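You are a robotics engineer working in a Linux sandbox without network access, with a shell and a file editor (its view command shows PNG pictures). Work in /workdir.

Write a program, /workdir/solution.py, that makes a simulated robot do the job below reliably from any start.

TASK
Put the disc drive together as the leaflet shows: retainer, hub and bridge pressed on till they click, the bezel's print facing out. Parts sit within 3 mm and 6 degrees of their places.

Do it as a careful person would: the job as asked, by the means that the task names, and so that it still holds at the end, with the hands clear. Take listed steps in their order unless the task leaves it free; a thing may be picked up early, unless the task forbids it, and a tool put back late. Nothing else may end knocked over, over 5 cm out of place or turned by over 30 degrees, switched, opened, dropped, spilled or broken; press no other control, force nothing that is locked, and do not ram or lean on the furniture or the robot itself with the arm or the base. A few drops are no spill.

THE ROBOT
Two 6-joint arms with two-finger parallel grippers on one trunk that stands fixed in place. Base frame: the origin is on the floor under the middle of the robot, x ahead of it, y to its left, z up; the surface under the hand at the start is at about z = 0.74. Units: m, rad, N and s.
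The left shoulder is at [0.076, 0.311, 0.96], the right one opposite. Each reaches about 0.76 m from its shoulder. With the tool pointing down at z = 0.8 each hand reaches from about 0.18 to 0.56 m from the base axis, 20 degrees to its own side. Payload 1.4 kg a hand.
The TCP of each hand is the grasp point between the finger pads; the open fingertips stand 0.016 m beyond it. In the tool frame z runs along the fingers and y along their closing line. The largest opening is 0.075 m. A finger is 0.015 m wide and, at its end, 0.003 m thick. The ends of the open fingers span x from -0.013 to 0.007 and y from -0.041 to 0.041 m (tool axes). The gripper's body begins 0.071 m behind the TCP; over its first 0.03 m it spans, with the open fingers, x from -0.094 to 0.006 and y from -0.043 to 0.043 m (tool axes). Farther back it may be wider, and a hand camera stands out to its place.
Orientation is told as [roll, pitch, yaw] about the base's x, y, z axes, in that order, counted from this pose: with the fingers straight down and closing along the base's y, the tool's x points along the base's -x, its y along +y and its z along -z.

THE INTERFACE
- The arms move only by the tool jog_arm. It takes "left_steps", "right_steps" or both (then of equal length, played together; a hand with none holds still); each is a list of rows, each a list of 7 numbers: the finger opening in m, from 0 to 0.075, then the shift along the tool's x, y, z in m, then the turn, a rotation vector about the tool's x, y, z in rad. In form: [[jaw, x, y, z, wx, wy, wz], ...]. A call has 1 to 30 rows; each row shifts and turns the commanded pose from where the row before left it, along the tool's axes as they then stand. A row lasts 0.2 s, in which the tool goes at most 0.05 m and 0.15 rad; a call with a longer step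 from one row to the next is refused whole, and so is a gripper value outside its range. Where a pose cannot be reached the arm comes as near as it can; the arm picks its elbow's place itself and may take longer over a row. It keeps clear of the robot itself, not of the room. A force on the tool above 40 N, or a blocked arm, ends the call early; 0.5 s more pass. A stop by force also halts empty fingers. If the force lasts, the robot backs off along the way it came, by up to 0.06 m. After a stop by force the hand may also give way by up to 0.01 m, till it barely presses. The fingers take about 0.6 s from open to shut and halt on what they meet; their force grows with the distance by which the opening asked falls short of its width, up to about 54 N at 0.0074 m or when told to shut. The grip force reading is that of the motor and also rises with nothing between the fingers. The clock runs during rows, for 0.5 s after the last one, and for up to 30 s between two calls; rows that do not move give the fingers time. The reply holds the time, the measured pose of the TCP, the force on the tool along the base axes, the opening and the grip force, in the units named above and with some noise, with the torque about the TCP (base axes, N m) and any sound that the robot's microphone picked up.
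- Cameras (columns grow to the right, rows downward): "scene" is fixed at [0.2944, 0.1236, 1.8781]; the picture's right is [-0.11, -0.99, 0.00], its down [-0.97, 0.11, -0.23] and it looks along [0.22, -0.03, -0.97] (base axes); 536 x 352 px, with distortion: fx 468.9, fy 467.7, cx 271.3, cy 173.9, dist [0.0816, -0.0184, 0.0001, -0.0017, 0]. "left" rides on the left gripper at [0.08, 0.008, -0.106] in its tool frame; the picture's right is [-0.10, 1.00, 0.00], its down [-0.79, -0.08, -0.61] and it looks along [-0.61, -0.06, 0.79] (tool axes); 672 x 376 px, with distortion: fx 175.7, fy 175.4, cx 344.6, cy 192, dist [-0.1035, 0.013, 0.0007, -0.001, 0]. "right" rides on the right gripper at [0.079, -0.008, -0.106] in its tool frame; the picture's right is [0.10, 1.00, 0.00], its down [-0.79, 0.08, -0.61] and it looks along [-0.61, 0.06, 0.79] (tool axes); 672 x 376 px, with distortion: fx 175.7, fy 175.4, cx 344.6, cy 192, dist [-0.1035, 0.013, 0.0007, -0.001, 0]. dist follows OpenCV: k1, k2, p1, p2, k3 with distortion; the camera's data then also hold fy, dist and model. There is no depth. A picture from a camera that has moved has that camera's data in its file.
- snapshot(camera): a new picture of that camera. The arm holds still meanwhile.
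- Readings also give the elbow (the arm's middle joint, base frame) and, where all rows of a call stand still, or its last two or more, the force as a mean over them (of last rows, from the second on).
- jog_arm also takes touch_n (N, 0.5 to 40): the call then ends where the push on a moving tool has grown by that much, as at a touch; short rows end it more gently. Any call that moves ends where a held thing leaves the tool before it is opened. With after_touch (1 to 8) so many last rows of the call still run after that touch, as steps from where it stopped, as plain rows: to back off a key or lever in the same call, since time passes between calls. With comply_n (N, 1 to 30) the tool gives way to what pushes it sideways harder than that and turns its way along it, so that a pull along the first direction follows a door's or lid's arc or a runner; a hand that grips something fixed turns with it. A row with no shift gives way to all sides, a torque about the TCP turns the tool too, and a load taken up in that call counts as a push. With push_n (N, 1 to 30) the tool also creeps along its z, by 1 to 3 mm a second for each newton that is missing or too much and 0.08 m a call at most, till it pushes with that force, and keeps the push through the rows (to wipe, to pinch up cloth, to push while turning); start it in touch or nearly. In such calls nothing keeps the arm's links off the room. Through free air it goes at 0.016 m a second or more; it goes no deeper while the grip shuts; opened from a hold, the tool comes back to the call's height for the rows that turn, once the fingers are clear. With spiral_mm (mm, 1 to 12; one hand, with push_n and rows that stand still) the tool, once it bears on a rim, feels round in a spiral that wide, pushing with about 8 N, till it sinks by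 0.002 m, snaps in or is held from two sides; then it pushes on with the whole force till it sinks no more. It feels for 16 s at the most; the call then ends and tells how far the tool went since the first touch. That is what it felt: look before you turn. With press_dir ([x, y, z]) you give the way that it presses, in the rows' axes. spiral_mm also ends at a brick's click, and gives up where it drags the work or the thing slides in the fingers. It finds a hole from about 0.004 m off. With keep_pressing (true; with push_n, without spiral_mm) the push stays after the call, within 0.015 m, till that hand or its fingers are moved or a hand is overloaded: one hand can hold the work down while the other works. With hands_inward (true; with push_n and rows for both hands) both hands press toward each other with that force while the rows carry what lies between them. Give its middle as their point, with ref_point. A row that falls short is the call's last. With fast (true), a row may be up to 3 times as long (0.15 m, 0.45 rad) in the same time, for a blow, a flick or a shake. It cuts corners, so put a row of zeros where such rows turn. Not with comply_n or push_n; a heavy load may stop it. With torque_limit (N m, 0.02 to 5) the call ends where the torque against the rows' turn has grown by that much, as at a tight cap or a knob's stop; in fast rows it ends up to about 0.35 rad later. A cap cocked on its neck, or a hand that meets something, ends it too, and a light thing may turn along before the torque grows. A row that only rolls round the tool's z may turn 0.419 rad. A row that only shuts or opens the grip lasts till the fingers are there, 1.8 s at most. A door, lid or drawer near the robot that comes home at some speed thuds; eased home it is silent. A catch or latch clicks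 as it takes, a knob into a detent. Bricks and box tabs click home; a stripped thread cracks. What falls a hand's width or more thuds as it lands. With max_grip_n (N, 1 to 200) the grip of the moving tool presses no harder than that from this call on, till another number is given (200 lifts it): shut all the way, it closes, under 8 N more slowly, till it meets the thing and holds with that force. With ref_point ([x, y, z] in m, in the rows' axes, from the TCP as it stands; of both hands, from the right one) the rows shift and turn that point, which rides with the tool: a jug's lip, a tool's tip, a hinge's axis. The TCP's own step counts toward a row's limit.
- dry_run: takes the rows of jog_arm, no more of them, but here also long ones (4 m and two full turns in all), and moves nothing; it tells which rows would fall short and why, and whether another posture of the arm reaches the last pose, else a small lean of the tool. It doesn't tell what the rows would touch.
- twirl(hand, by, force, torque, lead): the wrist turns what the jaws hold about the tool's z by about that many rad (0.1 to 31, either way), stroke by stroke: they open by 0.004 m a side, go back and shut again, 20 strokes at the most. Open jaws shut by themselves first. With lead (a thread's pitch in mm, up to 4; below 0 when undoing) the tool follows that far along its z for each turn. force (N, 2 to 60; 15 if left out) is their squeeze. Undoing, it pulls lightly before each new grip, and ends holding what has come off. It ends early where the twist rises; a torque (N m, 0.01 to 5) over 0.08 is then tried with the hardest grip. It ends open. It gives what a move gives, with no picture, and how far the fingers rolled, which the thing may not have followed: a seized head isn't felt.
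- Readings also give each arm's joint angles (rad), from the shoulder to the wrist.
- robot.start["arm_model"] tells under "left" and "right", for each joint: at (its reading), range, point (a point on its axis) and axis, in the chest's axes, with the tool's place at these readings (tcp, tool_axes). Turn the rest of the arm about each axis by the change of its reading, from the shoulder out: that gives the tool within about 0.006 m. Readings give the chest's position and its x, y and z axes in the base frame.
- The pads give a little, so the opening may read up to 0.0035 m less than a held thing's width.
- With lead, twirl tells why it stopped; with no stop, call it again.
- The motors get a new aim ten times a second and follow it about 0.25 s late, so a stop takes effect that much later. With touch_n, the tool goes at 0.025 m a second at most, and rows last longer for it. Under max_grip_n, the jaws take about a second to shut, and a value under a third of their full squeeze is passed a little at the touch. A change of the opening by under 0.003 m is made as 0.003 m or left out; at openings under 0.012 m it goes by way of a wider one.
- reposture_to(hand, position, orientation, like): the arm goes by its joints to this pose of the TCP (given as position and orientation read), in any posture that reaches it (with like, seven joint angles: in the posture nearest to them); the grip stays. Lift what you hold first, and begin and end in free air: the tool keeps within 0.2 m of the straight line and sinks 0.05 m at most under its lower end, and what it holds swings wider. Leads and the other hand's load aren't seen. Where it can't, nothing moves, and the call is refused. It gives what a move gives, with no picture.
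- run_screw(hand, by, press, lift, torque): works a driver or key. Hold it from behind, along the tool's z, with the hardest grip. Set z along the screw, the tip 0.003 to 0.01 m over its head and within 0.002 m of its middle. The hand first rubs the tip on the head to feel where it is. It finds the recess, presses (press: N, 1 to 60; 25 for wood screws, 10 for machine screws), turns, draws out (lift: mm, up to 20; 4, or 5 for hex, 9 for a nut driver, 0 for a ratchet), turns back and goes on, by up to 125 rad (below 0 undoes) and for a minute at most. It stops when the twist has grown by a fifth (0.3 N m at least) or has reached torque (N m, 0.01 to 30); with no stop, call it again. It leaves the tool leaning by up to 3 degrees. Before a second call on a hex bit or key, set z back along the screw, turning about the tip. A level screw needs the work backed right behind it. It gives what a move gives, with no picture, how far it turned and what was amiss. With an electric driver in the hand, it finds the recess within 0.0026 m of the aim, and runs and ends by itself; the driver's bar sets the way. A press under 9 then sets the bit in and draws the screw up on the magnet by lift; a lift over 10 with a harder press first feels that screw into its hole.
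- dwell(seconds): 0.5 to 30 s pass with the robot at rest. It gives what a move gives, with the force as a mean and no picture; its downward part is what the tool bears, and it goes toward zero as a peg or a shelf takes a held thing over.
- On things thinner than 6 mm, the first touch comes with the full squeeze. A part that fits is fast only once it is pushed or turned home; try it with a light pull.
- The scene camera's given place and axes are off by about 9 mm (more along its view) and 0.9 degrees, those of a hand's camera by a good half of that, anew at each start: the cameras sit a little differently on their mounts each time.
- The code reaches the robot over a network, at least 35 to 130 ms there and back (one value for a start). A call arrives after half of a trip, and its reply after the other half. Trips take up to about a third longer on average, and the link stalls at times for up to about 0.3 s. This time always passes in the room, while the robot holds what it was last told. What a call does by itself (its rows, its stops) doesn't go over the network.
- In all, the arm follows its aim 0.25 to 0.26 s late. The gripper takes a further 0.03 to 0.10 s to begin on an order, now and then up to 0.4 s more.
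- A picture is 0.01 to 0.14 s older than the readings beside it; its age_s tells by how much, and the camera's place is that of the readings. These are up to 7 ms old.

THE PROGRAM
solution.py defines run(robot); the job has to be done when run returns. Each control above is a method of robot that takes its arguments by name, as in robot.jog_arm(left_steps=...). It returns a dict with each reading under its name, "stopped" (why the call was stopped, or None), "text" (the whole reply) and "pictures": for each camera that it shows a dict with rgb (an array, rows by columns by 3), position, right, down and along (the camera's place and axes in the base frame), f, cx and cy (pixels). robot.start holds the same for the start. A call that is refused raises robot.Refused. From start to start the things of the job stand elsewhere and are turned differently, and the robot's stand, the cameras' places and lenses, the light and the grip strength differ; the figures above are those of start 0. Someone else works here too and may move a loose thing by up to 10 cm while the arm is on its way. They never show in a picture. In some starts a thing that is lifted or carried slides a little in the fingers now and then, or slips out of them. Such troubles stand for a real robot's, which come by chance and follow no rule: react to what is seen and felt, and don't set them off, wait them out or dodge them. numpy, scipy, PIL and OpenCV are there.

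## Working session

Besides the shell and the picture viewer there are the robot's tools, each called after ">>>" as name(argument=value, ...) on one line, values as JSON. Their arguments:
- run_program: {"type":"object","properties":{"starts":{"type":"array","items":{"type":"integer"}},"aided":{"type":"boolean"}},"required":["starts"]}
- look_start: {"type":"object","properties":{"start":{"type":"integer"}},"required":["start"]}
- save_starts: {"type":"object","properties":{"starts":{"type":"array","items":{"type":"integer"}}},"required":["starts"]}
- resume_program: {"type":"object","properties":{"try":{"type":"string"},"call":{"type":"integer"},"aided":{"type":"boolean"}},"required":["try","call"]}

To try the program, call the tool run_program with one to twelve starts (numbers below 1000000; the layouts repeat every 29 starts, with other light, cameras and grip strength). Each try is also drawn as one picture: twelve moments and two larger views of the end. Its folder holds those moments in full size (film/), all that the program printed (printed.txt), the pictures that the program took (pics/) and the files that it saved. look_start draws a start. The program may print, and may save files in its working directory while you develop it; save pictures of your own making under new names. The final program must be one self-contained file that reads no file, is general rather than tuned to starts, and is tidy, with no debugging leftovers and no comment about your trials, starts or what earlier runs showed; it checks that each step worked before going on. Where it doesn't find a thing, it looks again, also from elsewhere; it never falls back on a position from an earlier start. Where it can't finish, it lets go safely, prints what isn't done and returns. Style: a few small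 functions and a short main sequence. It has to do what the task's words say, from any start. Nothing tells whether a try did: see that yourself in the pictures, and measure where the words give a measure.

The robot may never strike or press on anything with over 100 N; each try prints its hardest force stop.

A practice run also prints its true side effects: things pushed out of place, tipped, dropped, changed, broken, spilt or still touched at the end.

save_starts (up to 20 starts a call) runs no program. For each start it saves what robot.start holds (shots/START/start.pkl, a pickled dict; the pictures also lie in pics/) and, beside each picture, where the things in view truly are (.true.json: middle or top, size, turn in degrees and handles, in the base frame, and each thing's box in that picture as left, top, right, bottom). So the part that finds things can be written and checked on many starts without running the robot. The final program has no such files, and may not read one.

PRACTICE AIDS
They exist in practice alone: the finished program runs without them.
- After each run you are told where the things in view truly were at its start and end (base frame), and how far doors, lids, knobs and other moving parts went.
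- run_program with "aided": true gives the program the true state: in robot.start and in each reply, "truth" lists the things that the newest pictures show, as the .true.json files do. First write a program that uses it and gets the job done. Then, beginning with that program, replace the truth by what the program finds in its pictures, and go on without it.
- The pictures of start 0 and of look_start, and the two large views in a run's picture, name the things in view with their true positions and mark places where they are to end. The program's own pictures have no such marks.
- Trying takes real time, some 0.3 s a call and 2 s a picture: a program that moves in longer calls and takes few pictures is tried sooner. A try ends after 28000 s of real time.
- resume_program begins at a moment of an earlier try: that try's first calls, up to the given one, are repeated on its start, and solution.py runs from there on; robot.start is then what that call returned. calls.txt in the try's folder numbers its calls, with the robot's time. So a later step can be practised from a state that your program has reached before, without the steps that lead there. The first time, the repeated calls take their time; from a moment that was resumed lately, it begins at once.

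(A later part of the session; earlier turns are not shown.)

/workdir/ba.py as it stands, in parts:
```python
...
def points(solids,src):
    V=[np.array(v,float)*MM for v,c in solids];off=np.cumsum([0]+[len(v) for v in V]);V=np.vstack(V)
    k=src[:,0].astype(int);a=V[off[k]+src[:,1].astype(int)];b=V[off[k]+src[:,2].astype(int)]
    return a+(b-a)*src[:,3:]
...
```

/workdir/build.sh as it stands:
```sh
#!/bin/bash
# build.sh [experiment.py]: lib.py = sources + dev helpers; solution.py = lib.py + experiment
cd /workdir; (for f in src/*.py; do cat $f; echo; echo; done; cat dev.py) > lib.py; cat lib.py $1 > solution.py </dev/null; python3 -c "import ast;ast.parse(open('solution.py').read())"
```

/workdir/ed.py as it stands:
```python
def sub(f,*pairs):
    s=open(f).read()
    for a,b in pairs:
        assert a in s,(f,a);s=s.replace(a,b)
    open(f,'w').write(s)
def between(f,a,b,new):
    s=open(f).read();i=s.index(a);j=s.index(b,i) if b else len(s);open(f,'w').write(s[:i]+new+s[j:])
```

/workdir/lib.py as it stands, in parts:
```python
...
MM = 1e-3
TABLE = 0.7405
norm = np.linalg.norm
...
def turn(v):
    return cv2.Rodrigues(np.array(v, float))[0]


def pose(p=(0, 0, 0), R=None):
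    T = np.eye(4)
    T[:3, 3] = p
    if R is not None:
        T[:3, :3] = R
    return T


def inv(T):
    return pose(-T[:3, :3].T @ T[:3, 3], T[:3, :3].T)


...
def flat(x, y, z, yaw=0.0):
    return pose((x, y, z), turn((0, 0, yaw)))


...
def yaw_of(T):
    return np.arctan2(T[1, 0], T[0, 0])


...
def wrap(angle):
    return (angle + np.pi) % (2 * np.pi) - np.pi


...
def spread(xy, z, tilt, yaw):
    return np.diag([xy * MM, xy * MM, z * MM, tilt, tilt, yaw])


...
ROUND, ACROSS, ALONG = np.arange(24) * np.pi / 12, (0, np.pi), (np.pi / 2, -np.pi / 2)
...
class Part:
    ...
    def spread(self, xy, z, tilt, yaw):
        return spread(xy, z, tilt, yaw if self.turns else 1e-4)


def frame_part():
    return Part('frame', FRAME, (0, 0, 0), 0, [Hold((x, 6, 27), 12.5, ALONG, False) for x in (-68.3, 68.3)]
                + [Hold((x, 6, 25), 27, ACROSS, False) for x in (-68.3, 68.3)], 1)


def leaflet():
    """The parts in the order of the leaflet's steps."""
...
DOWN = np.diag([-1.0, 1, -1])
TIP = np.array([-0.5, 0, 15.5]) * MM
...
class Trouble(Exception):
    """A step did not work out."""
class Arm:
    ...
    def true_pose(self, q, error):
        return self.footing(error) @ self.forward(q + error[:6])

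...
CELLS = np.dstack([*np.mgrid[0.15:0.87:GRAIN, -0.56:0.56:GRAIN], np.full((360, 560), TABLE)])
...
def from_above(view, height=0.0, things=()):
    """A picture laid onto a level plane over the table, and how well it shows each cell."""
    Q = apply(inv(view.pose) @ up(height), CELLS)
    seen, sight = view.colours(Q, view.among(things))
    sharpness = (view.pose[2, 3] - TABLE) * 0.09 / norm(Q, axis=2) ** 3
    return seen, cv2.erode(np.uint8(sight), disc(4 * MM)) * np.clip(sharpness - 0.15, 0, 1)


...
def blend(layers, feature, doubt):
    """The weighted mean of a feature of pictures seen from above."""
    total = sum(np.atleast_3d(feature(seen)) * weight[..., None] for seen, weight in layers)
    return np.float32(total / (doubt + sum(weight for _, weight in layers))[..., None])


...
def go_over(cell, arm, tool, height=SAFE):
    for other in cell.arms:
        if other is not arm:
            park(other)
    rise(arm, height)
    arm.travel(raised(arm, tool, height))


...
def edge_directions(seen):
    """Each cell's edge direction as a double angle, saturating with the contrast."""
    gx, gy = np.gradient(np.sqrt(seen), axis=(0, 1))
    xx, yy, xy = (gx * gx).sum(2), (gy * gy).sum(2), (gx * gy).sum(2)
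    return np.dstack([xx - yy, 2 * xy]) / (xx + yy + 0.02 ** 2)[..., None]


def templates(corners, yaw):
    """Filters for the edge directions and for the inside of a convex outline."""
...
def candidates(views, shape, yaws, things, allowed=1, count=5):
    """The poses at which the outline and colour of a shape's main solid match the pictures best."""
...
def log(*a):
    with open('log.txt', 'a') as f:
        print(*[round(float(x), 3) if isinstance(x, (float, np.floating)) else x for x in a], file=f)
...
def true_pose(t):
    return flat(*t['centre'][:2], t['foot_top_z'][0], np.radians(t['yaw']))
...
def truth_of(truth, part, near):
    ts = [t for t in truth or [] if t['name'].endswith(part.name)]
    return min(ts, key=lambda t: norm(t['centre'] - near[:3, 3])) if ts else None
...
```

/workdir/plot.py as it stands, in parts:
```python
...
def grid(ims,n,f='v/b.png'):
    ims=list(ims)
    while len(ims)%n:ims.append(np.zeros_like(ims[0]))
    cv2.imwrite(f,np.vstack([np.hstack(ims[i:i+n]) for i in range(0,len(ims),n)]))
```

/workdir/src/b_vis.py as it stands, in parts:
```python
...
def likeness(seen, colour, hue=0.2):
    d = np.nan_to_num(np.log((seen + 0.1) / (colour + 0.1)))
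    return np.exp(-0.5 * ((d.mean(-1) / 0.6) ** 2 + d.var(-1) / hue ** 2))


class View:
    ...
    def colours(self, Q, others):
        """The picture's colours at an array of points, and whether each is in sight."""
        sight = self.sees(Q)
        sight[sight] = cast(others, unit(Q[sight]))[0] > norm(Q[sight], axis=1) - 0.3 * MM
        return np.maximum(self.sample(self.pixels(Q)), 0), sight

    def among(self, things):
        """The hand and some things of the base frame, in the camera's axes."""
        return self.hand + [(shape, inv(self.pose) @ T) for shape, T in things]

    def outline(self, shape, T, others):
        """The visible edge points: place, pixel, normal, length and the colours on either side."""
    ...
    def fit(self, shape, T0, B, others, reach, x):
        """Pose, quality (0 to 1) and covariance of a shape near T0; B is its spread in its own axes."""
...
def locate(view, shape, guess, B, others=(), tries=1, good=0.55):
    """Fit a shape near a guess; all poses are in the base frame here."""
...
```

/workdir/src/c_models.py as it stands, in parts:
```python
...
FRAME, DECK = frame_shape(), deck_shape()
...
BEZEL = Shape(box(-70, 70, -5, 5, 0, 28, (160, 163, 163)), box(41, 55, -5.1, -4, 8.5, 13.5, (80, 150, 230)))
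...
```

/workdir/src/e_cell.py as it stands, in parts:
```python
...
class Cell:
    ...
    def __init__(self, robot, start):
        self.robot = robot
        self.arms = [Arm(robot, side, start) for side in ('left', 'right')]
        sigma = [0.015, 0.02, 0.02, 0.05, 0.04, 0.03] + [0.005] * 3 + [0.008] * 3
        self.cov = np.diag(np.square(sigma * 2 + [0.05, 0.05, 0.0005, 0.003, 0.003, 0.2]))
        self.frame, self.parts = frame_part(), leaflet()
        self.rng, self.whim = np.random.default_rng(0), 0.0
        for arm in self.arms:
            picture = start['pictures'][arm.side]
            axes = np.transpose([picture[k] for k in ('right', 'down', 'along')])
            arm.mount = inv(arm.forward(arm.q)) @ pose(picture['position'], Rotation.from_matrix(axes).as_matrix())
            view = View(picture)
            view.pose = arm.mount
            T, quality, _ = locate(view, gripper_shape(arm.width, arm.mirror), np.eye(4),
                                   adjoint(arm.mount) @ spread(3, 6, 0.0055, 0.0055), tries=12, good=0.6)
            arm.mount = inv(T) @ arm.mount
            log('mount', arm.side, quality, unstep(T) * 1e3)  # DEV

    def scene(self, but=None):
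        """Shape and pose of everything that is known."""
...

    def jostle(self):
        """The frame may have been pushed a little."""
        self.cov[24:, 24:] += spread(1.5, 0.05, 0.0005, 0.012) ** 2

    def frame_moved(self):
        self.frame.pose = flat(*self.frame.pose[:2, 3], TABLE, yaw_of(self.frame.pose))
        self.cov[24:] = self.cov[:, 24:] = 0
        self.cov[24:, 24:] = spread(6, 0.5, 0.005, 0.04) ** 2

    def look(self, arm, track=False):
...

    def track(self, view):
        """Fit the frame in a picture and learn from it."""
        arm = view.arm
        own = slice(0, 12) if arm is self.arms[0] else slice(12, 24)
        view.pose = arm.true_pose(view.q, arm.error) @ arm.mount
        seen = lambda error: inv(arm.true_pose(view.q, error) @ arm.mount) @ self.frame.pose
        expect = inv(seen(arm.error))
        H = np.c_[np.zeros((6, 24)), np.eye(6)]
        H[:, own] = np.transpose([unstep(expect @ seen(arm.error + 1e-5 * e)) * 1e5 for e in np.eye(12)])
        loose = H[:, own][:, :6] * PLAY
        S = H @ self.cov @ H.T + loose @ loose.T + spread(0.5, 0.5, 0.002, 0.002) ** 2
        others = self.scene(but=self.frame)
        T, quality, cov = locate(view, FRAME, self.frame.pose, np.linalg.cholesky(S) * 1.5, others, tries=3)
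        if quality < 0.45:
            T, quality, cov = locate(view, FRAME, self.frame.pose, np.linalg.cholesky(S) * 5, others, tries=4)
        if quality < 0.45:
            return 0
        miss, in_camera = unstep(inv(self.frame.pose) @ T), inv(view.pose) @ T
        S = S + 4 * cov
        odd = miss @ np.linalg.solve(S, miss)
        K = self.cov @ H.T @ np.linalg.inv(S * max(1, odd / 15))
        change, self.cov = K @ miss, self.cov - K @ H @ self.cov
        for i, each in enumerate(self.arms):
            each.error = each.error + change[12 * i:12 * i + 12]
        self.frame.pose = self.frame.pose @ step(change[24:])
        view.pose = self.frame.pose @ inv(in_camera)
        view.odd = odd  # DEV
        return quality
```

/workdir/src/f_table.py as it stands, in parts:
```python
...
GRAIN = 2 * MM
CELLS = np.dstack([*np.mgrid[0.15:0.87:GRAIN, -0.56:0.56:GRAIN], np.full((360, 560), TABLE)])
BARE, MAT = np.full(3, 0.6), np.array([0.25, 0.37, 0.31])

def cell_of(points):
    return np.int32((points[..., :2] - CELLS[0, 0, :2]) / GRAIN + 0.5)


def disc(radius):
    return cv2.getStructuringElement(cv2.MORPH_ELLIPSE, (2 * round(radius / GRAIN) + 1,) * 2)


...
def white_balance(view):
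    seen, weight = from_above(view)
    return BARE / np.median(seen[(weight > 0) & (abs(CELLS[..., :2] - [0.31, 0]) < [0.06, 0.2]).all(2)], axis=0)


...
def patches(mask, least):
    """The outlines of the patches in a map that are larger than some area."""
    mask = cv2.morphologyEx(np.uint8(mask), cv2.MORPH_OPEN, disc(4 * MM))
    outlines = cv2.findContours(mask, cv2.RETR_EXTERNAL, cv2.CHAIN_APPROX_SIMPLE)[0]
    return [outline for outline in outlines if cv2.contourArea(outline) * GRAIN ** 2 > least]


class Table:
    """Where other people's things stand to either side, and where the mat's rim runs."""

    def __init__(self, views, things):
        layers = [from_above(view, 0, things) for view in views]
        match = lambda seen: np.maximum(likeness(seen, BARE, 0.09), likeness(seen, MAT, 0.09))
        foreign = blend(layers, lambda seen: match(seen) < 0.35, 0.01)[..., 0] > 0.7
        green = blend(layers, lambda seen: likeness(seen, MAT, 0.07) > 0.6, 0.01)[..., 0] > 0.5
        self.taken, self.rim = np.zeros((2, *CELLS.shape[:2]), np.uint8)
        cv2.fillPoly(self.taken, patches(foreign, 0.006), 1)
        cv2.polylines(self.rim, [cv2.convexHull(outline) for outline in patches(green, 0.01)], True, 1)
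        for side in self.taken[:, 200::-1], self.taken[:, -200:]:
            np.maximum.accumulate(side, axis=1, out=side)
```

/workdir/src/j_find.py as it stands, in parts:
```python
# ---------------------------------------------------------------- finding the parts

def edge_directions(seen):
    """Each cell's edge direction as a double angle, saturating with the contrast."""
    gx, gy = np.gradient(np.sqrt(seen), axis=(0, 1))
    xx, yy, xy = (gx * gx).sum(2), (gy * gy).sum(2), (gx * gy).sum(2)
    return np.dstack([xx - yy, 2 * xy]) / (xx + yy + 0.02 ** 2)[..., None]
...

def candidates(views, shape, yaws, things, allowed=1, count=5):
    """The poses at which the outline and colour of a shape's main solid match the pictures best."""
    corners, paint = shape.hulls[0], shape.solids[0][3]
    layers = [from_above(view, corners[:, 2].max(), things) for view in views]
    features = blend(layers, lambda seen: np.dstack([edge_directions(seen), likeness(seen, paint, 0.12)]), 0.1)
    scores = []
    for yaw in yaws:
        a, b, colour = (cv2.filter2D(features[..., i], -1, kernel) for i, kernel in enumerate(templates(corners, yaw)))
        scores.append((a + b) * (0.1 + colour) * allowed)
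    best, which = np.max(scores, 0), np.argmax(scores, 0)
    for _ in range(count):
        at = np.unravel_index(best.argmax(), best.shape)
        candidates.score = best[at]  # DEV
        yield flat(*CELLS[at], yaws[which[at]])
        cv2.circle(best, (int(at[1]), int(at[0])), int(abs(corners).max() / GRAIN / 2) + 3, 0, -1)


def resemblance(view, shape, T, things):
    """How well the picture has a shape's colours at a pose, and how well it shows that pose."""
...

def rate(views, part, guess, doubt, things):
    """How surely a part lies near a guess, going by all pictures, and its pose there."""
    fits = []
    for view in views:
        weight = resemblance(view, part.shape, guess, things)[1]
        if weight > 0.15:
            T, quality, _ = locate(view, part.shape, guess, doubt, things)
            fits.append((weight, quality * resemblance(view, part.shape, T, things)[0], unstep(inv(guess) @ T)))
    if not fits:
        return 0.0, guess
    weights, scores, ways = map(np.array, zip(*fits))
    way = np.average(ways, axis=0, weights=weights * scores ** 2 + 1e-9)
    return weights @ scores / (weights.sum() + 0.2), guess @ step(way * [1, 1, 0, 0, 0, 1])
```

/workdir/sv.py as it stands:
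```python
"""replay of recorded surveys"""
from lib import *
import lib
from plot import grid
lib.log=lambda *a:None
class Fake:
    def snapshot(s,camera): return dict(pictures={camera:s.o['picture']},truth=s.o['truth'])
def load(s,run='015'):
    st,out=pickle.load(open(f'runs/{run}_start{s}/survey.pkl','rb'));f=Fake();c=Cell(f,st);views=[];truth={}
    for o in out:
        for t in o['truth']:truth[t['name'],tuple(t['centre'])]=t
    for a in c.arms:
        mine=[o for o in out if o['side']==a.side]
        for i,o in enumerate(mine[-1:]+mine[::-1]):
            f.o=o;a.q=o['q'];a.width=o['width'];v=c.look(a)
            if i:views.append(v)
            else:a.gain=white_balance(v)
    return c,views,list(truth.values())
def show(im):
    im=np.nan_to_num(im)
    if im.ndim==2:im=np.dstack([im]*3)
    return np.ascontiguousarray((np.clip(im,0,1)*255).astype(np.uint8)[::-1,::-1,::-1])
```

View /workdir/v/b.png

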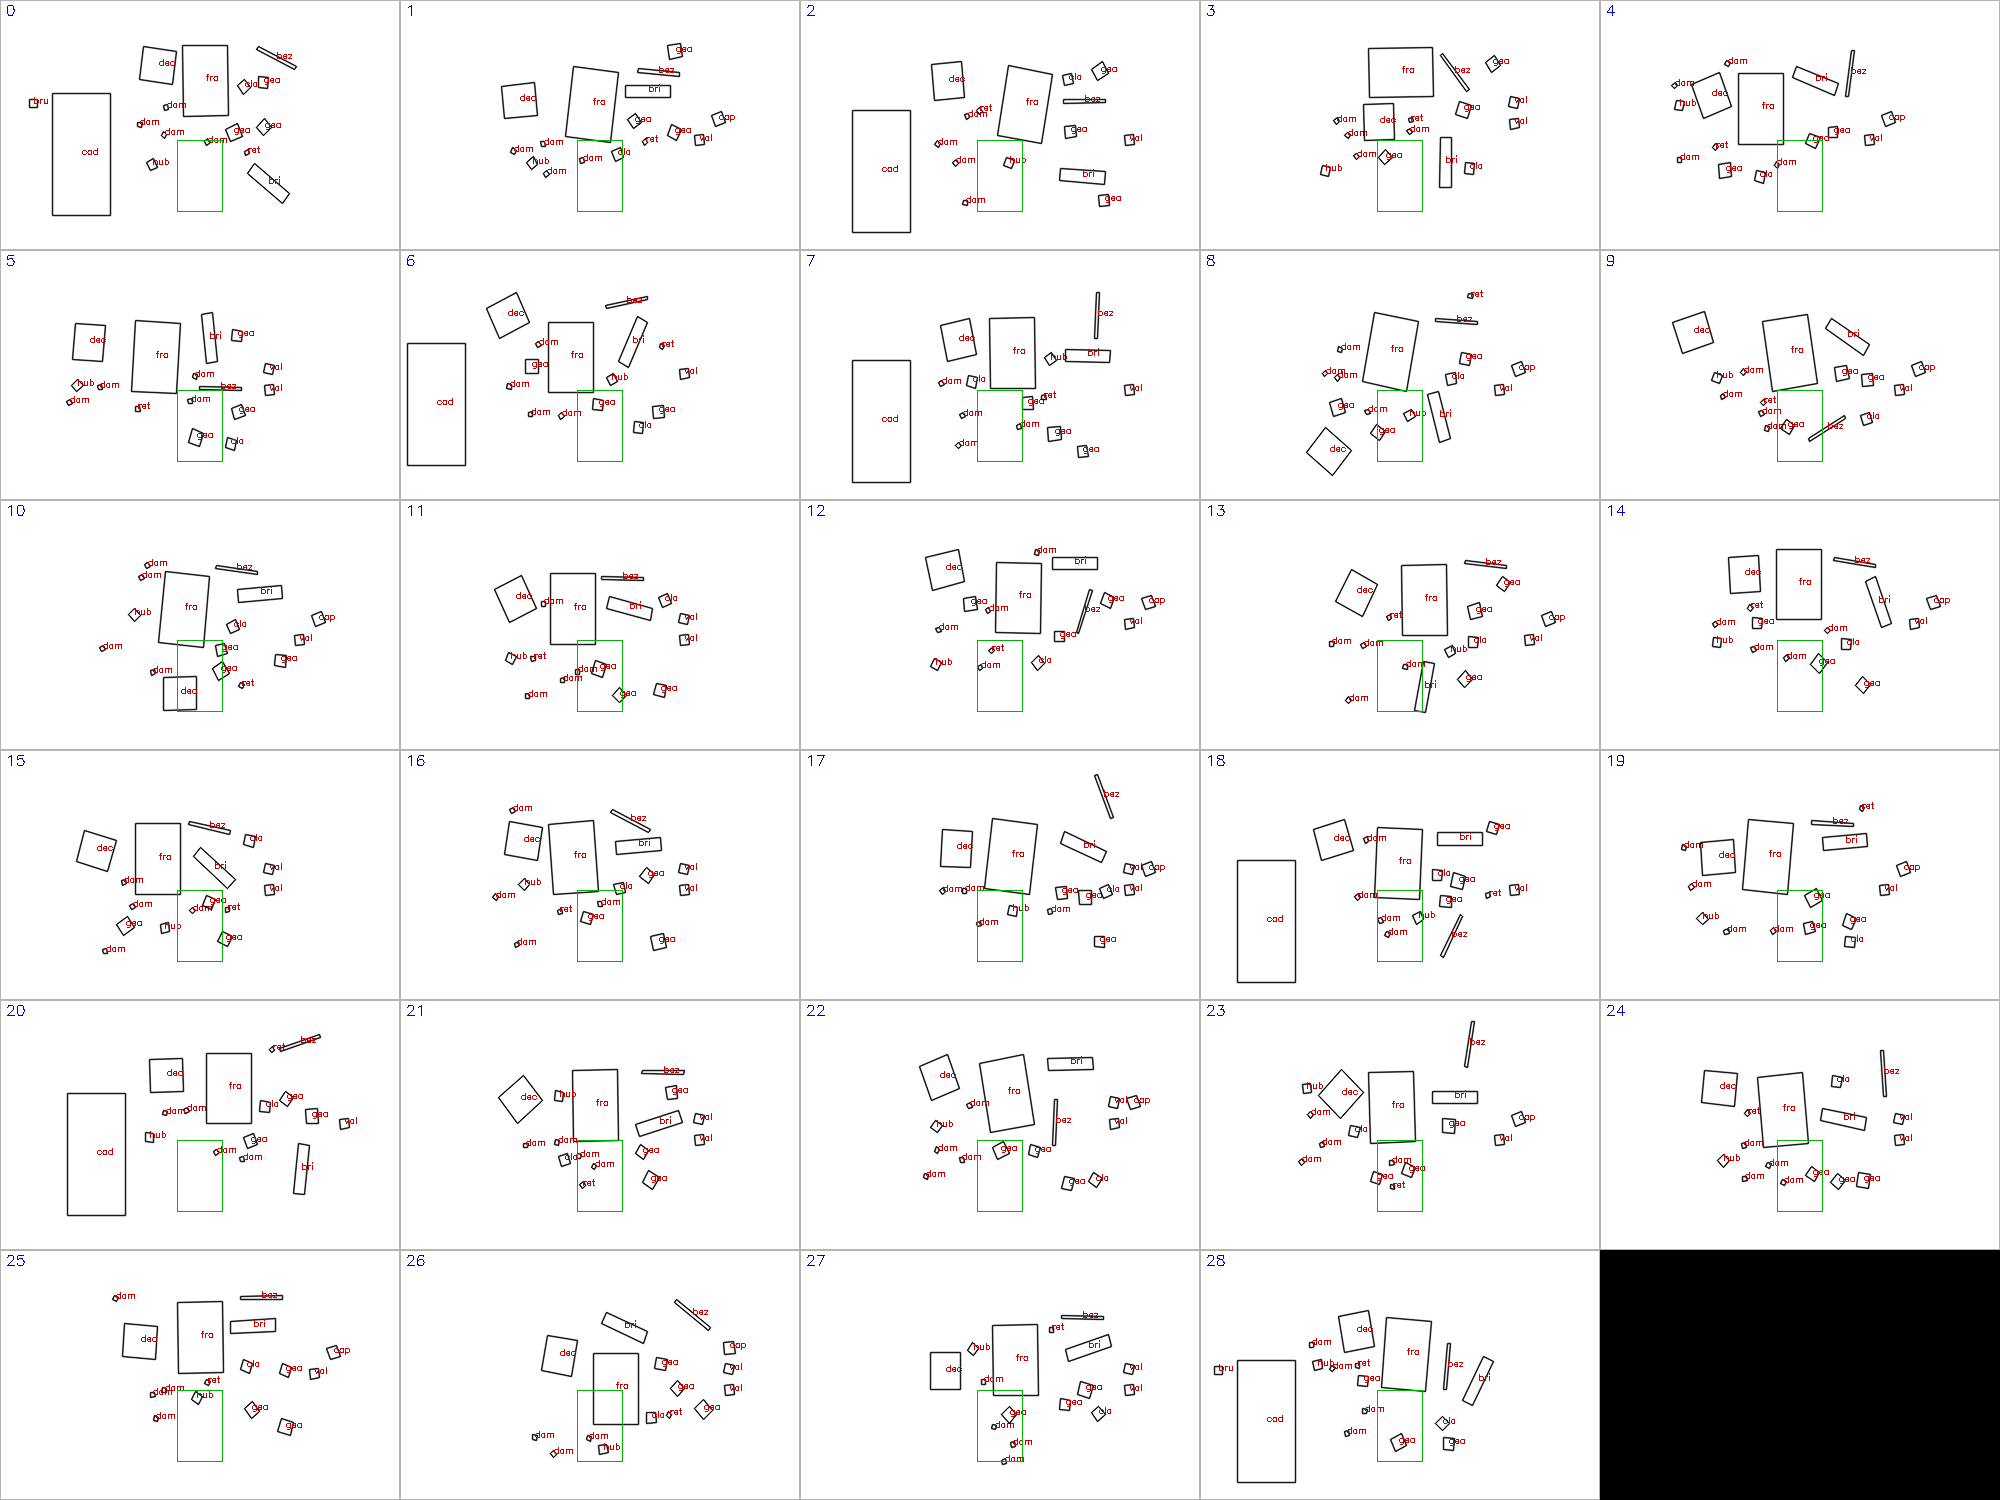

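```bash
cd /workdir && python3 -c "
import cv2
from plot import grid
grid([cv2.imread(f'v/m{s}.png') for s in (58,60,64,65,67,62)],3)"; for s in 4 8 13 28; do echo == $s; grep -E "^(PART|DONE|TROUBLE| SUNK| HOME)" runs/014_start$s/log.txt | awk '/^PART/{n=0} /SUNK/{n++} /HOME/{h=$2" "$3} /^DONE/{printf "%s%s:%d(%s) ",$2,($3=="err"?"":$3),n,h} /^TROUBLE/{printf "T "}'; echo; done
```

```text
== 4
T T T bluedamper:1(0 -1.215) bluedamper:1(0 -0.043) orangedamper:1(0 -0.195) orangedamper:1(0 0.001) whitegear:1(0 0.353) yellowgear:1(0 0.246) greygear:1(0 0.156) T T retainer:1(1 0.252) T T T T T T T T T T T T T T T T T 
== 8
T bluedamper:1(0 -0.868) T T T bluedamper:1(0 -0.134) orangedamper:1(0 -0.9) orangedamper:1(0 0.132) whitegear:1(0 0.308) T yellowgear:1(0 -0.004) greygear:1(0 0.22) T T T deck:2(0 0.292) hub:1(1 -0.519) bridge:2(1 -0.289) clamp:1(0 -2.077) T T T T 
== 13

== 28
bluedamper:3(0 -0.813) bluedamper:1(0 -0.518) orangedamper:1(0 -0.511) orangedamper:1(0 0.079) whitegear:1(0 0.381) yellowgear:1(0 0.45) greygear:1(0 0.513) retainer:1(1 0.081) T T deck:1(0 -1.259) hub:1(1 -0.834) bridge:1(1 0.421) clamp:1(0 -0.928) T T T T 
```

View /workdir/v/b.png

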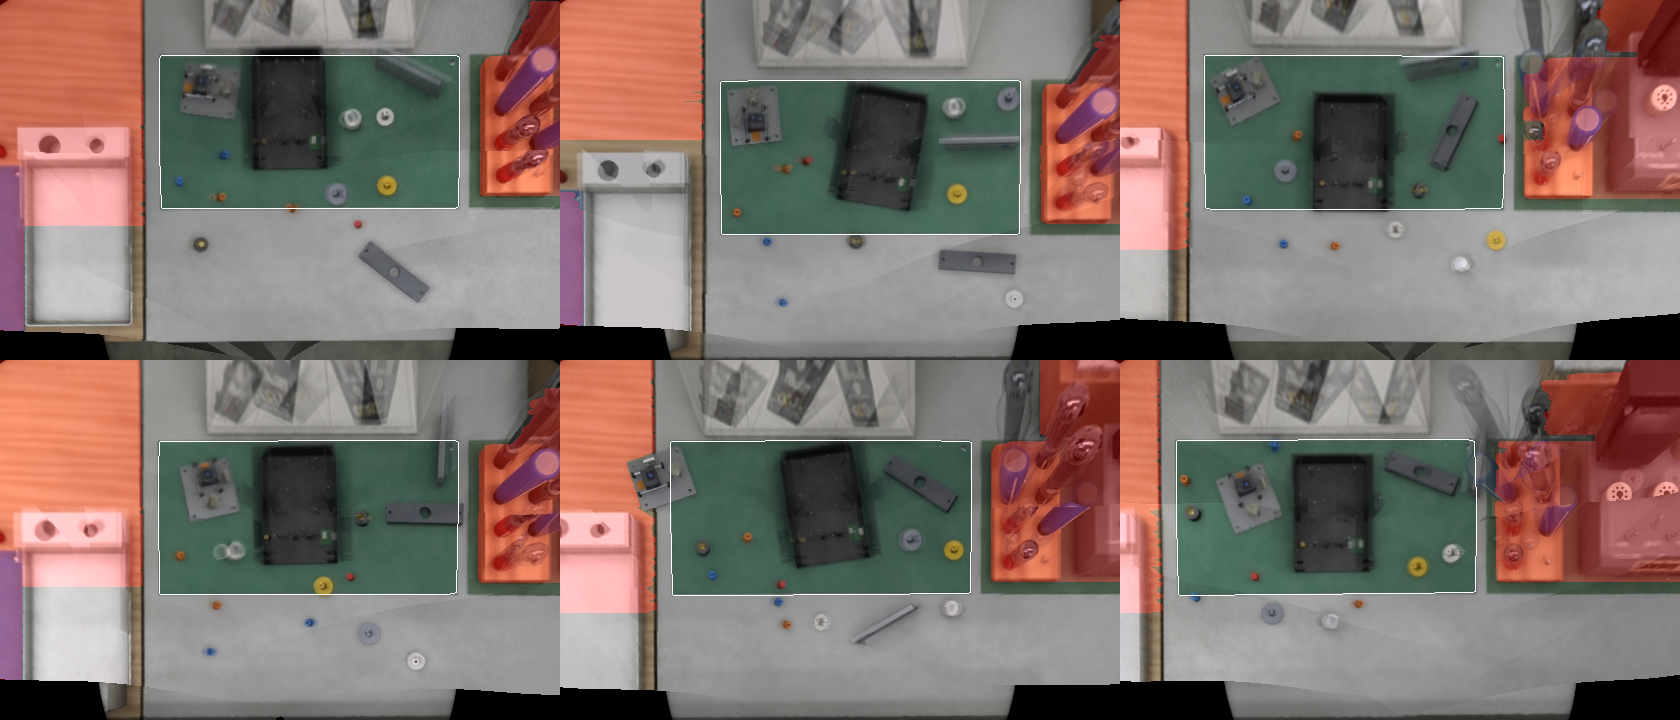

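```bash
cd /workdir && mkdir -p old/src4 && cp src/*.py old/src4/ && cat > an3.py <<'EOF'
from sv import *
import sys
tops={}
for s in range(58+int(sys.argv[1]),70,2):
    c,V,tr=load(s);G=true_pose(tr[0]);t0=time.time();line=[]
    for t in tr:tops[t['name']]=max(tops.get(t['name'],0),t['foot_top_z'][1])
    for v in V:
        g=next(candidates([v],FRAME,np.arange(0,np.pi,.05),[]))
        f=[locate(v,FRAME,g@flat(0,0,0,y),spread(8,8,.05,.06),tries=3) for y in ACROSS]
        f.sort(key=lambda a:abs(wrap(yaw_of(a[0])-yaw_of(G))))
        line.append(f'{norm((g-G)[:2,3])*1e3:.0f}:{f[0][1]*100:.0f}/{f[1][1]*100:.0f}')
    print(s,round(time.time()-t0),*line,flush=True)
print({k:v for k,v in tops.items() if v>.8})
EOF
export OMP_NUM_THREADS=1 OPENBLAS_NUM_THREADS=1; python3 an3.py 0 > /tmp/a0 & python3 an3.py 1 >/tmp/a1; wait; cat /tmp/a0 /tmp/a1
```

```text
58 35 309:7/9 27:64/43 201:20/21 194:27/21 513:19/19 77:20/21 9:63/42 251:19/15 265:12/13 289:14/15
60 33 224:15/17 18:63/37 246:23/24 254:18/25 484:17/17 192:16/17 20:58/36 3:61/48 197:14/18 221:14/13
62 30 48:20/21 186:14/17 8:54/41 207:23/24 161:14/15 192:29/22 197:13/22 438:20/20 440:19/12 580:24/22
64 33 9:58/45 11:61/36 3:57/44 217:13/15 280:8/11 201:24/20 57:29/32 194:26/25 448:16/17 391:13/18
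66 34 10:49/34 14:35/30 6:53/42 204:11/16 217:13/20 5:52/38 4:55/34 204:25/26 213:23/19 434:17/20
68 36 21:61/37 33:53/32 1:61/45 204:16/15 308:9/12 216:19/19 5:61/39 12:65/49 223:23/21 449:21/26
{'small red valve': 0.823, 'red lens brush': 0.841, 'leaflet': 1.005, 'blue can capacitor': 0.835, 'big brown valve': 0.861, 'teal spray bottle': 0.854, 'tall black valve': 0.845}
59 32 5:55/38 7:50/37 13:60/43 217:21/18 232:20/27 25:55/43 2:55/32 218:24/23 182:15/16 430:19/18
61 33 344:8/9 5:58/45 142:22/20 221:13/15 561:24/24 288:13/13 16:64/31 264:13/15 220:15/20 366:10/13
63 31 6:63/42 224:13/14 5:57/36 207:23/26 325:9/8 390:20/21 211:15/16 397:26/27 438:14/18 580:20/27
65 30 20:59/44 8:57/39 199:32/25 181:17/13 317:15/20 44:62/38 32:39/32 16:63/43 201:11/19 217:20/16
67 34 13:63/47 42:31/33 206:21/19 216:11/13 325:12/8 10:62/43 11:62/40 215:23/24 217:25/15 434:22/21
69 42 17:44/32 194:15/19 4:52/42 192:24/20 490:12/10 196:18/22 21:62/40 206:27/32 210:14/13 432:18/18
{'small red valve': 0.823, 'blue can capacitor': 0.835, 'leaflet': 1.005, 'big brown valve': 0.861, 'tall black valve': 0.845, 'red lens brush': 0.841, 'teal spray bottle': 0.854}
```

```bash
cd /workdir && cat > an3.py <<'EOF'
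from sv import *
import sys
for s in range(58+int(sys.argv[1]),70,2):
    c,V,tr=load(s);G=true_pose(tr[0]);t0=time.time();line=[]
    for views in (V,V[:5],V[5:]):
        corners, paint = FRAME.hulls[0], FRAME.solids[0][3]
        layers = [from_above(view, corners[:, 2].max(), []) for view in views]
        features = blend(layers, lambda seen: np.dstack([edge_directions(seen), likeness(seen, paint, 0.12)]), 0.1)
        yaws=np.arange(0,np.pi,.05)
        F=np.array([[cv2.filter2D(features[..., i], -1, kernel) for i, kernel in enumerate(templates(corners, yaw))] for yaw in yaws])
        e,col=F[:,0]+F[:,1],F[:,2]
        for S in (e*(.1+col),e*col,(e+.1)*col**2):
            k,i,j=np.unravel_index(S.argmax(),S.shape)
            far=norm(CELLS[...,:2]-G[:2,3],axis=2)>.08
            line.append(f'{norm((CELLS[i,j]-G[:3,3])[:2])*1e3:.0f},{wrap(2*(yaws[k]-yaw_of(G)))*50:.0f}:{S[:,far].max()/S[:,~far].max():.2f}')
        line.append('|')
    print(s,round(time.time()-t0),*line,flush=True)
EOF
export OMP_NUM_THREADS=1 OPENBLAS_NUM_THREADS=1; python3 an3.py 0 > /tmp/a0 & python3 an3.py 1 >/tmp/a1; wait; cat /tmp/a0 /tmp/a1
```

```text
58 11 10,6:0.99 10,6:0.96 10,6:0.67 | 27,1:0.97 27,1:0.94 27,1:0.74 | 6,1:0.54 6,1:0.50 6,1:0.46 |
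60 11 2,0:0.62 2,0:0.57 2,0:0.38 | 275,20:1.03 17,-5:1.00 10,-5:0.73 | 4,0:0.52 4,0:0.48 4,0:0.29 |
62 11 9,-2:0.54 9,-2:0.51 9,-2:0.42 | 9,-2:0.49 9,-2:0.46 9,-2:0.34 | 438,-157:1.05 441,-157:1.02 572,-2:1.02 |
64 10 4,-2:0.64 4,-2:0.61 4,-2:0.44 | 4,-2:0.51 4,-2:0.48 4,-2:0.40 | 30,-2:0.95 30,-2:0.91 30,-2:0.72 |
66 10 4,2:0.49 4,2:0.47 4,2:0.37 | 6,2:0.42 6,2:0.38 6,2:0.32 | 3,2:0.45 3,2:0.44 3,2:0.37 |
68 10 5,3:0.54 5,3:0.52 5,3:0.41 | 13,-7:0.56 13,-7:0.55 13,-7:0.50 | 11,3:0.44 11,3:0.43 11,3:0.40 |
59 11 3,0:0.61 3,0:0.59 3,0:0.48 | 10,0:0.57 10,0:0.55 10,0:0.41 | 7,-15:0.74 7,-15:0.72 7,-15:0.61 |
61 11 13,-6:0.61 13,-6:0.58 13,-6:0.42 | 5,-6:0.59 5,-6:0.56 5,-6:0.43 | 28,-6:0.66 28,-6:0.63 28,-6:0.50 |
63 12 4,-2:0.64 4,-2:0.61 4,-2:0.44 | 4,-2:0.56 4,-2:0.54 4,-2:0.39 | 617,8:1.52 617,8:1.52 547,3:1.57 |
65 10 7,1:0.65 7,1:0.61 7,1:0.42 | 8,1:0.60 8,1:0.57 8,6:0.44 | 11,6:0.76 11,6:0.72 4,1:0.50 |
67 10 19,-3:0.66 19,-3:0.64 19,-3:0.51 | 20,-3:0.58 20,-3:0.56 27,-3:0.51 | 15,-3:0.58 15,-3:0.57 15,-3:0.52 |
69 11 4,-2:0.59 4,-2:0.56 4,-2:0.40 | 3,-2:0.57 3,-2:0.54 4,3:0.39 | 18,3:0.64 18,3:0.62 18,3:0.52 |
```

```bash
cd /workdir && python3 - <<'EOF'
from ed import *
sub('src/e_cell.py',
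("""    def frame_moved(self):
""","""    def frame_moved(self, by):
"""),
("spread(6, 0.5, 0.005, 0.04) ** 2","spread(by, 0.5, 0.004, by / 150) ** 2"),
("sigma * 2 + [0.05, 0.05, 0.0005, 0.003, 0.003, 0.2]","sigma * 2 + [0] * 6"),
("self.frame, self.parts = frame_part(), leaflet()","self.frame, self.parts, self.table = frame_part(), leaflet(), Table()"),
("def track(self, view):","def track(self, view, guess=None):"),
("""        others = self.scene(but=self.frame)
        T, quality, cov = locate(view, FRAME, self.frame.pose, np.linalg.cholesky(S) * 1.5, others, tries=3)
        if quality < 0.45:
            T, quality, cov = locate(view, FRAME, self.frame.pose, np.linalg.cholesky(S) * 5, others, tries=4)
        if quality < 0.45:
            return 0
""","""        guess, others, fits = self.frame.pose if guess is None else guess, self.scene(but=self.frame), []
        for width in (1.5, 5):
            if not fits or fits[0][1] < 0.45:
                fits.append(locate(view, FRAME, guess, np.linalg.cholesky(S) * width, others, tries=3))
        T, quality, cov = fits[-1] if fits[-1][1] > fits[0][1] + 0.08 else fits[0]
        if quality < (0.3 if arm.held else 0.42):
            return 0
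"""),
("""    def jostle(self):""","""    def loose(self):
        return [part for part in self.parts if part.in_frame is None]

    def relief(self, but=None):
        return Relief(self.scene(but), self.table.taken)

    def jostle(self):"""),
)
between('src/f_table.py','class Table:',None,'''def gap_to(mask):
    return np.minimum(cv2.distanceTransform(np.uint8(mask == 0), cv2.DIST_L2, 5) * GRAIN - GRAIN / 2, 1)


class Table:
    """Where other people's things stand to either side, and where the mat's rim runs."""

    def __init__(self, views=(), things=()):
        self.taken, self.rim = np.zeros((2, *CELLS.shape[:2]), np.uint8)
        if views:
            layers = [from_above(view, 0, things) for view in views]
            match = lambda seen: np.maximum(likeness(seen, BARE, 0.09), likeness(seen, MAT, 0.09))
            foreign = blend(layers, lambda seen: match(seen) < 0.35, 0.01)[..., 0] > 0.7
            green = blend(layers, lambda seen: likeness(seen, MAT, 0.07) > 0.6, 0.01)[..., 0] > 0.5
            cv2.fillPoly(self.taken, patches(foreign, 0.006), 1)
            cv2.polylines(self.rim, [cv2.convexHull(outline) for outline in patches(green, 0.01)], True, 1)
            for side in self.taken[:, 200::-1], self.taken[:, -200:]:
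                np.maximum.accumulate(side, axis=1, out=side)

    def room(self):
        """How far each cell is from where nothing should be put down."""
        beside = ~self.rim.any(0) & (abs(CELLS[..., 1]) > 0.15)
        return np.min([gap_to(self.taken) - 0.04, 1.5 * gap_to(self.rim), gap_to(beside)], axis=0)


class Relief:
    """The heights of what stands on the table, as distance maps layer by layer."""

    def __init__(self, things, taken=0):
        heights = np.zeros(CELLS.shape[:2], np.float32)
        for hull in sorted((apply(T, hull) for shape, T in things for hull in shape.hulls), key=lambda h: h[:, 2].max()):
            cv2.fillConvexPoly(heights, cv2.convexHull(np.c_[cell_of(hull)[::-1]]), hull[:, 2].max() - TABLE)
        self.gaps = np.dstack([gap_to((heights > level - 2 * MM) | taken) for level in LEVELS])

    def clearance(self, points):
        above = np.maximum(points[..., 2:] - TABLE - LEVELS, 0)
        return np.hypot(np.maximum(self.gaps[cell_of(points)], 0), above).min(-1)
''')
sub('src/f_table.py',
("""    return np.int32((points[..., :2] - CELLS[0, 0, :2]) / GRAIN + 0.5)
""","""    index = np.clip((points[..., :2] - CELLS[0, 0, :2]) / GRAIN + 0.5, 0, np.subtract(CELLS.shape[:2], 1))
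    return np.int32(index[..., 0]), np.int32(index[..., 1])
"""),
("BARE, MAT =","LEVELS = np.r_[4:60:4, 120] * MM\nBARE, MAT ="))
sub('src/j_find.py',
("""        a, b, colour = (cv2.filter2D(features[..., i], -1, kernel) for i, kernel in enumerate(templates(corners, yaw)))
""","""        a, b, colour = (cv2.filter2D(features[..., i], -1, kernel, borderType=cv2.BORDER_CONSTANT)
                        for i, kernel in enumerate(templates(corners, yaw)))
"""),
("def candidates(views, shape, yaws, things, allowed=1, count=5):","def candidates(views, part, things, count, allowed=1):"),
("of a shape's main solid","of a part's main solid"),
("    corners, paint = shape.hulls[0], shape.solids[0][3]\n","    corners, paint, yaws = part.shape.hulls[0], part.shape.solids[0][3], np.arange(0, np.pi, 0.05) if part.turns else [0]\n"),
("def rate(views, part, guess, doubt, things):","def rate(views, part, guess, things):"),
("guess, doubt, things)\n            fits","guess, part.spread(2.5, 0.01, 1e-4, 0.02), things)\n            fits"),
("finding the parts\n","""finding the parts

LOOKOUTS = np.array([(0.36, 0.08, 0, -0.4), (0.6, 0.09, -0.7, -0.35), (0.48, 0.19, -0.2, -0.2),
                     (0.62, 0.3, -0.6, 0), (0.36, 0.3, 0, 0)])  # x, y, pitch and yaw of the left hand

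"""))
open('src/j_find.py','a').write('''

def blue_mark(views, T, things):
    """Above zero if the bezel's mark is seen where this pose has it, below if it is seen to be missing."""
    z, x = np.mgrid[3:20, 36:61]
    votes = 0.0
    for view in views:
        eye = apply(inv(T), view.pose[:3, 3]) - [0.048, 0, 0.011]
        seen, sight = view.colours(apply(inv(view.pose) @ T, np.dstack([x, 0 * x - 5, z]) * MM), view.among(things))
        size = -eye[1] / (eye @ eye)
        if sight.mean() > 0.9 and size > 0:
            blue = cv2.blur(np.log((seen[..., 2] + 0.05) / (seen[..., :2].max(2) + 0.05)), (7, 3)).max()
            blue_mark.seen.append((round(size, 1), round(float(blue), 2)))  # DEV
            votes += size ** 2 * np.clip(blue - 0.1, -0.05, 0.2)
    return votes


blue_mark.seen = []  # DEV


def find_frame(cell, views):
    """Search the table for the frame, and set both arms' readings right by it."""
    frame, fits = cell.frame, []
    guesses = [guess @ flat(0, 0, 0, yaw) for guess in candidates(views, frame, [], 3) for yaw in ACROSS]
    for guess in guesses + [frame.pose] * (frame.pose is not None):
        mounted = [(part.shape, guess @ part.in_frame) for part in cell.parts if part.in_frame is not None]
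        for view in sorted(views, key=lambda view: resemblance(view, FRAME, guess, [])[1])[-4:]:
            fits.append((*locate(view, FRAME, guess, spread(8, 8, 0.05, 0.06), mounted, tries=3)[:2], view))
    T, quality, best = max(fits, key=lambda fit: fit[1])
    log('FRAME', [round(fit[1], 2) for fit in fits])  # DEV
    if quality < 0.42:
        raise Trouble('the frame is not to be seen')
    frame.pose = T
    cell.frame_moved(30)
    cell.track(best, T)
    for view in views:
        if view is not best:
            view.quality = cell.track(view)
    for view in views:
        view.pose = view.arm.true_pose(view.q, view.arm.error) @ view.arm.mount


def covers(part, T):
    """Whether a place lies within a part's outline."""
    return part.pose is not None and (abs(inv(part.pose) @ T)[:2, 3] < part.shape.corners.max(0)[:2] + 4 * MM).all()


def find_parts(cell, views):
    """Give each loose part the likeliest place that no other part has a better claim to."""
    loose, claims = cell.loose(), []
    for part in loose:
        part.pose = None
    things = cell.scene()
    cell.table = Table(views, things)
    for part in {part.name: part for part in loose}.values():
        for guess in candidates(views, part, things, 8, 1 - cv2.erode(cell.table.taken, disc(0.02))):
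            ways = ACROSS if part.turns == 1 else [0]
            claims += [(*rate(views, part, guess @ flat(0, 0, 0, yaw), things), part.name) for yaw in ways]
    for score, T, name in sorted(claims, key=lambda claim: -claim[0]):
        part = next((part for part in loose if part.name == name and part.pose is None), None)
        if part and score > 0.12 and not any(covers(other, T) for other in loose):
            part.pose = T
            part.score = score  # DEV
    for part in loose:
        if part.pose is None:
            raise Trouble(f'the {part.name} is not to be seen')
        if part.shape is BEZEL:
            ways = [part.pose @ flat(0, 0, 0, yaw) for yaw in ACROSS]
            part.pose = max(ways, key=lambda T: blue_mark(views, T, cell.scene(but=part)))


def survey(cell):
    """Look over the table with both hands; after a setback, from other places."""
    views = []
    for arm in cell.arms:
        for x, y, pitch, yaw in LOOKOUTS - min(cell.whim, 1) * cell.rng.uniform(0, [0.05, 0.05, 0.1, 0.2], LOOKOUTS.shape):
            tips = flat(x, y * arm.mirror, HIGH, yaw * arm.mirror)
            go_over(cell, arm, tips @ pose(R=turn((0, pitch, 0)) @ DOWN) @ pose(-TIP), HIGH)
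            if np.isscalar(arm.gain):
                arm.gain = white_balance(cell.look(arm))
            views.append(cell.look(arm))
    find_frame(cell, views)
    find_parts(cell, views)
    surveyed(cell, views)  # DEV
''')
EOF
git -C /workdir status >/dev/null 2>&1 || true
mv src/f_table.py src/e_a_table.py; mv src/e_cell.py src/f_cell.py; mv src/e_a_table.py src/e_table.py
./build.sh; cat > an3.py <<'EOF'
from sv import *
import sys
for s in range(58+int(sys.argv[1]),70,2):
    c,V,tr=load(s);G=true_pose(tr[0]);t0=time.time();line=[]
    out=[];lib.log=lambda *a:out.append(a)
    find_frame(c,V);t1=time.time()
    try:find_parts(c,V)
    except Trouble as e:print(e)
    for p in [c.frame]+c.parts:
        t=truth_of(tr,p,p.pose)
        if not t:line.append(p.name+'?');continue
        line.append(f"{p.name[:3]} {getattr(p,'score',0)*100:.0f}:{norm((true_pose(t)-p.pose)[:2,3])*1e3:.0f}"+(f",{np.degrees(wrap(yaw_of(p.pose)-np.radians(t['yaw']))):.0f}" if p.turns else ''))
    print(s,round(t1-t0),round(time.time()-t1),*line,flush=True)
    print('   ',[int(100*max(out[0][1][i:i+4])) for i in range(0,24,4)],end=' ')
    for y in ACROSS:
        blue_mark.seen=[];print(round(blue_mark(V,p.pose@flat(0,0,0,y),c.scene(but=p)),2),' '.join(f'{a}:{b}' for a,b in blue_mark.seen),end=' | ')
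    print()
    pickle.dump(([p.pose for p in [c.frame]+c.parts],c.table.taken,c.table.rim),open(f'v/found{s%29}.pkl','wb'))
EOF
export OMP_NUM_THREADS=1 OPENBLAS_NUM_THREADS=1; python3 an3.py 0 > /tmp/a0 2>&1 & python3 an3.py 1 >/tmp/a1 2>&1; wait; cat /tmp/a0 /tmp/a1
```

```text
58 19 44 fra 0:2,0 blu 36:2 blu 34:2 ora 33:2 ora 33:2 whi 60:3 yel 45:3 gre 63:3 ret 47:1 dec 37:3,1 hub 45:1 bri 65:2,1 cla 72:4 bez 49:2,0
    [43, 64, 26, 22, 14, 20] 0.0  | -1.04 1.4:-0.03 1.2:-0.02 1.0:-0.03 1.0:-0.02 1.6:0.0 2.4:-0.01 2.1:0.01 1.5:-0.0 | 
60 14 52 fra 0:3,0 blu 33:3 blu 33:3 ora 32:2 ora 32:2 whi 56:3 yel 47:2 gre 55:3 ret 52:1 dec 40:3,0 hub 43:2 bri 52:1,-179 cla 64:3 bez 48:2,0
    [48, 66, 19, 23, 28, 28] 1.32 0.3:0.05 0.5:0.07 0.5:0.1 1.4:0.21 1.7:0.18 1.8:0.27 1.8:0.21 | 0.0  | 
62 14 51 fra 0:6,1 blu 30:7 blu 27:4 ora 35:4 ora 29:8 whi 61:7 yel 44:6 gre 51:4 ret 47:5 dec 40:7,1 hub 25:7 bri 63:8,180 cla 59:5 bez 40:8,1
    [41, 71, 27, 23, 32, 28] 0.79 0.9:0.16 1.8:0.26 1.3:0.2 1.0:0.14 | -0.04 0.2:0.03 0.6:0.03 1.6:-0.02 0.8:0.46 | 
64 17 55 fra 0:1,-1 blu 36:1 blu 35:1 ora 37:1 ora 31:1 whi 58:3 yel 31:4 gre 60:1 ret 51:1 dec 37:3,0 hub 34:1 bri 60:2,180 cla 66:3 bez 48:1,-0
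    [45, 65, 17, 28, 20, 22] 2.6 1.2:0.11 1.1:0.2 0.5:0.09 0.8:0.09 2.5:0.31 1.9:0.2 2.1:0.27 1.6:0.18 | 0.0  | 
66 20 51 fra 0:2,0 blu 34:1 blu 33:1 ora 31:2 ora 27:0 whi 58:2 yel 28:0 gre 50:1 ret 21:2 dec 27:1,-0 hub 40:0 bri 52:2,-0 cla 57:2 bez 40:2,-0
    [42, 63, 23, 22, 17, 16] 2.6 1.0:0.14 0.9:0.11 0.6:0.19 0.8:0.09 1.7:0.18 2.4:0.31 2.2:0.29 1.7:0.17 | 0.0  | 
68 19 57 fra 0:5,-0 blu 34:4 blu 34:5 ora 35:4 ora 33:6 whi 62:3 yel 32:2 gre 56:3 ret 40:2 dec 39:4,-0 hub 31:4 bri 59:4,-180 cla 66:4 bez 44:5,-0
    [45, 70, 30, 27, 19, 18] 2.89 1.4:0.16 1.4:0.26 1.2:0.15 0.8:0.24 1.0:0.18 2.6:0.33 1.9:0.21 1.7:0.28 | 0.0  | 
59 20 44 fra 0:2,-0 blu 34:2 blu 34:3 ora 34:0 ora 34:2 whi 58:2 yel 43:2 gre 46:3 ret 51:1 dec 40:4,-1 hub 41:2 bri 57:2,179 cla 61:0 bez 44:3,0
    [43, 63, 18, 21, 23, 21] 2.44 1.0:0.17 0.9:0.13 0.6:0.21 0.8:0.13 1.7:0.2 2.3:0.31 2.1:0.28 1.7:0.15 | 0.0  | 
61 13 48 fra 0:2,-0 blu 34:1 blu 32:2 ora 32:1 ora 30:2 whi 54:1 yel 37:2 gre 60:2 ret 49:2 dec 45:3,-0 hub 44:1 bri 65:1,0 cla 59:1 bez 47:1,-0
    [68, 45, 32, 18, 28, 24] 0.0  | -0.63 2.0:-0.01 1.6:-0.02 1.4:-0.01 1.5:-0.02 1.2:-0.02 0.1:-0.11 0.7:-0.01 | 
63 13 50 fra 0:2,-1 blu 37:2 blu 32:1 ora 35:1 ora 34:2 whi 58:2 yel 31:2 gre 56:3 ret 32:2 dec 37:3,-0 hub 32:2 bri 64:2,180 cla 60:4 bez 53:1,0
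    [40, 73, 33, 23, 24, 17] 0.0  | -0.3 0.5:-0.05 0.7:-0.04 1.7:-0.02 0.9:-0.06 1.2:-0.04 | 
65 17 56 fra 0:6,0 blu 36:5 blu 34:3 ora 35:4 ora 32:5 whi 64:5 yel 40:5 gre 51:4 ret 50:5 dec 41:6,0 hub 38:6 bri 64:6,-180 cla 67:4 bez 47:7,0
    [45, 70, 28, 27, 23, 18] 0.0  | -0.5 1.6:-0.02 1.3:-0.02 1.0:-0.02 0.8:-0.02 1.9:-0.04 0.7:-0.04 0.2:-0.09 0.0:-0.09 | 
67 17 55 fra 0:4,-0 blu 37:4 blu 34:5 ora 35:4 ora 35:5 whi 63:5 yel 47:3 gre 65:4 ret 48:4 dec 41:2,1 hub 36:3 bri 63:3,180 cla 63:3 bez 57:5,0
    [51, 68, 23, 20, 25, 21] 0.43 0.7:0.08 1.4:0.31 0.8:0.17 | -0.16 0.8:0.02 0.5:0.01 1.5:0.02 | 
69 21 60 fra 0:2,0 blu 30:1 blu 29:2 ora 32:1 ora 26:2 whi 58:2 yel 23:4 gre 50:1 ret 28:2 dec 35:3,-0 hub 32:2 bri 62:3,-0 cla 60:2 bez 44:4,1
    [42, 62, 23, 24, 32, 27] 2.37 1.4:0.11 1.3:0.17 1.1:0.1 0.7:0.17 1.0:0.09 2.7:0.36 1.9:0.21 1.5:0.26 | 0.0  | 
```

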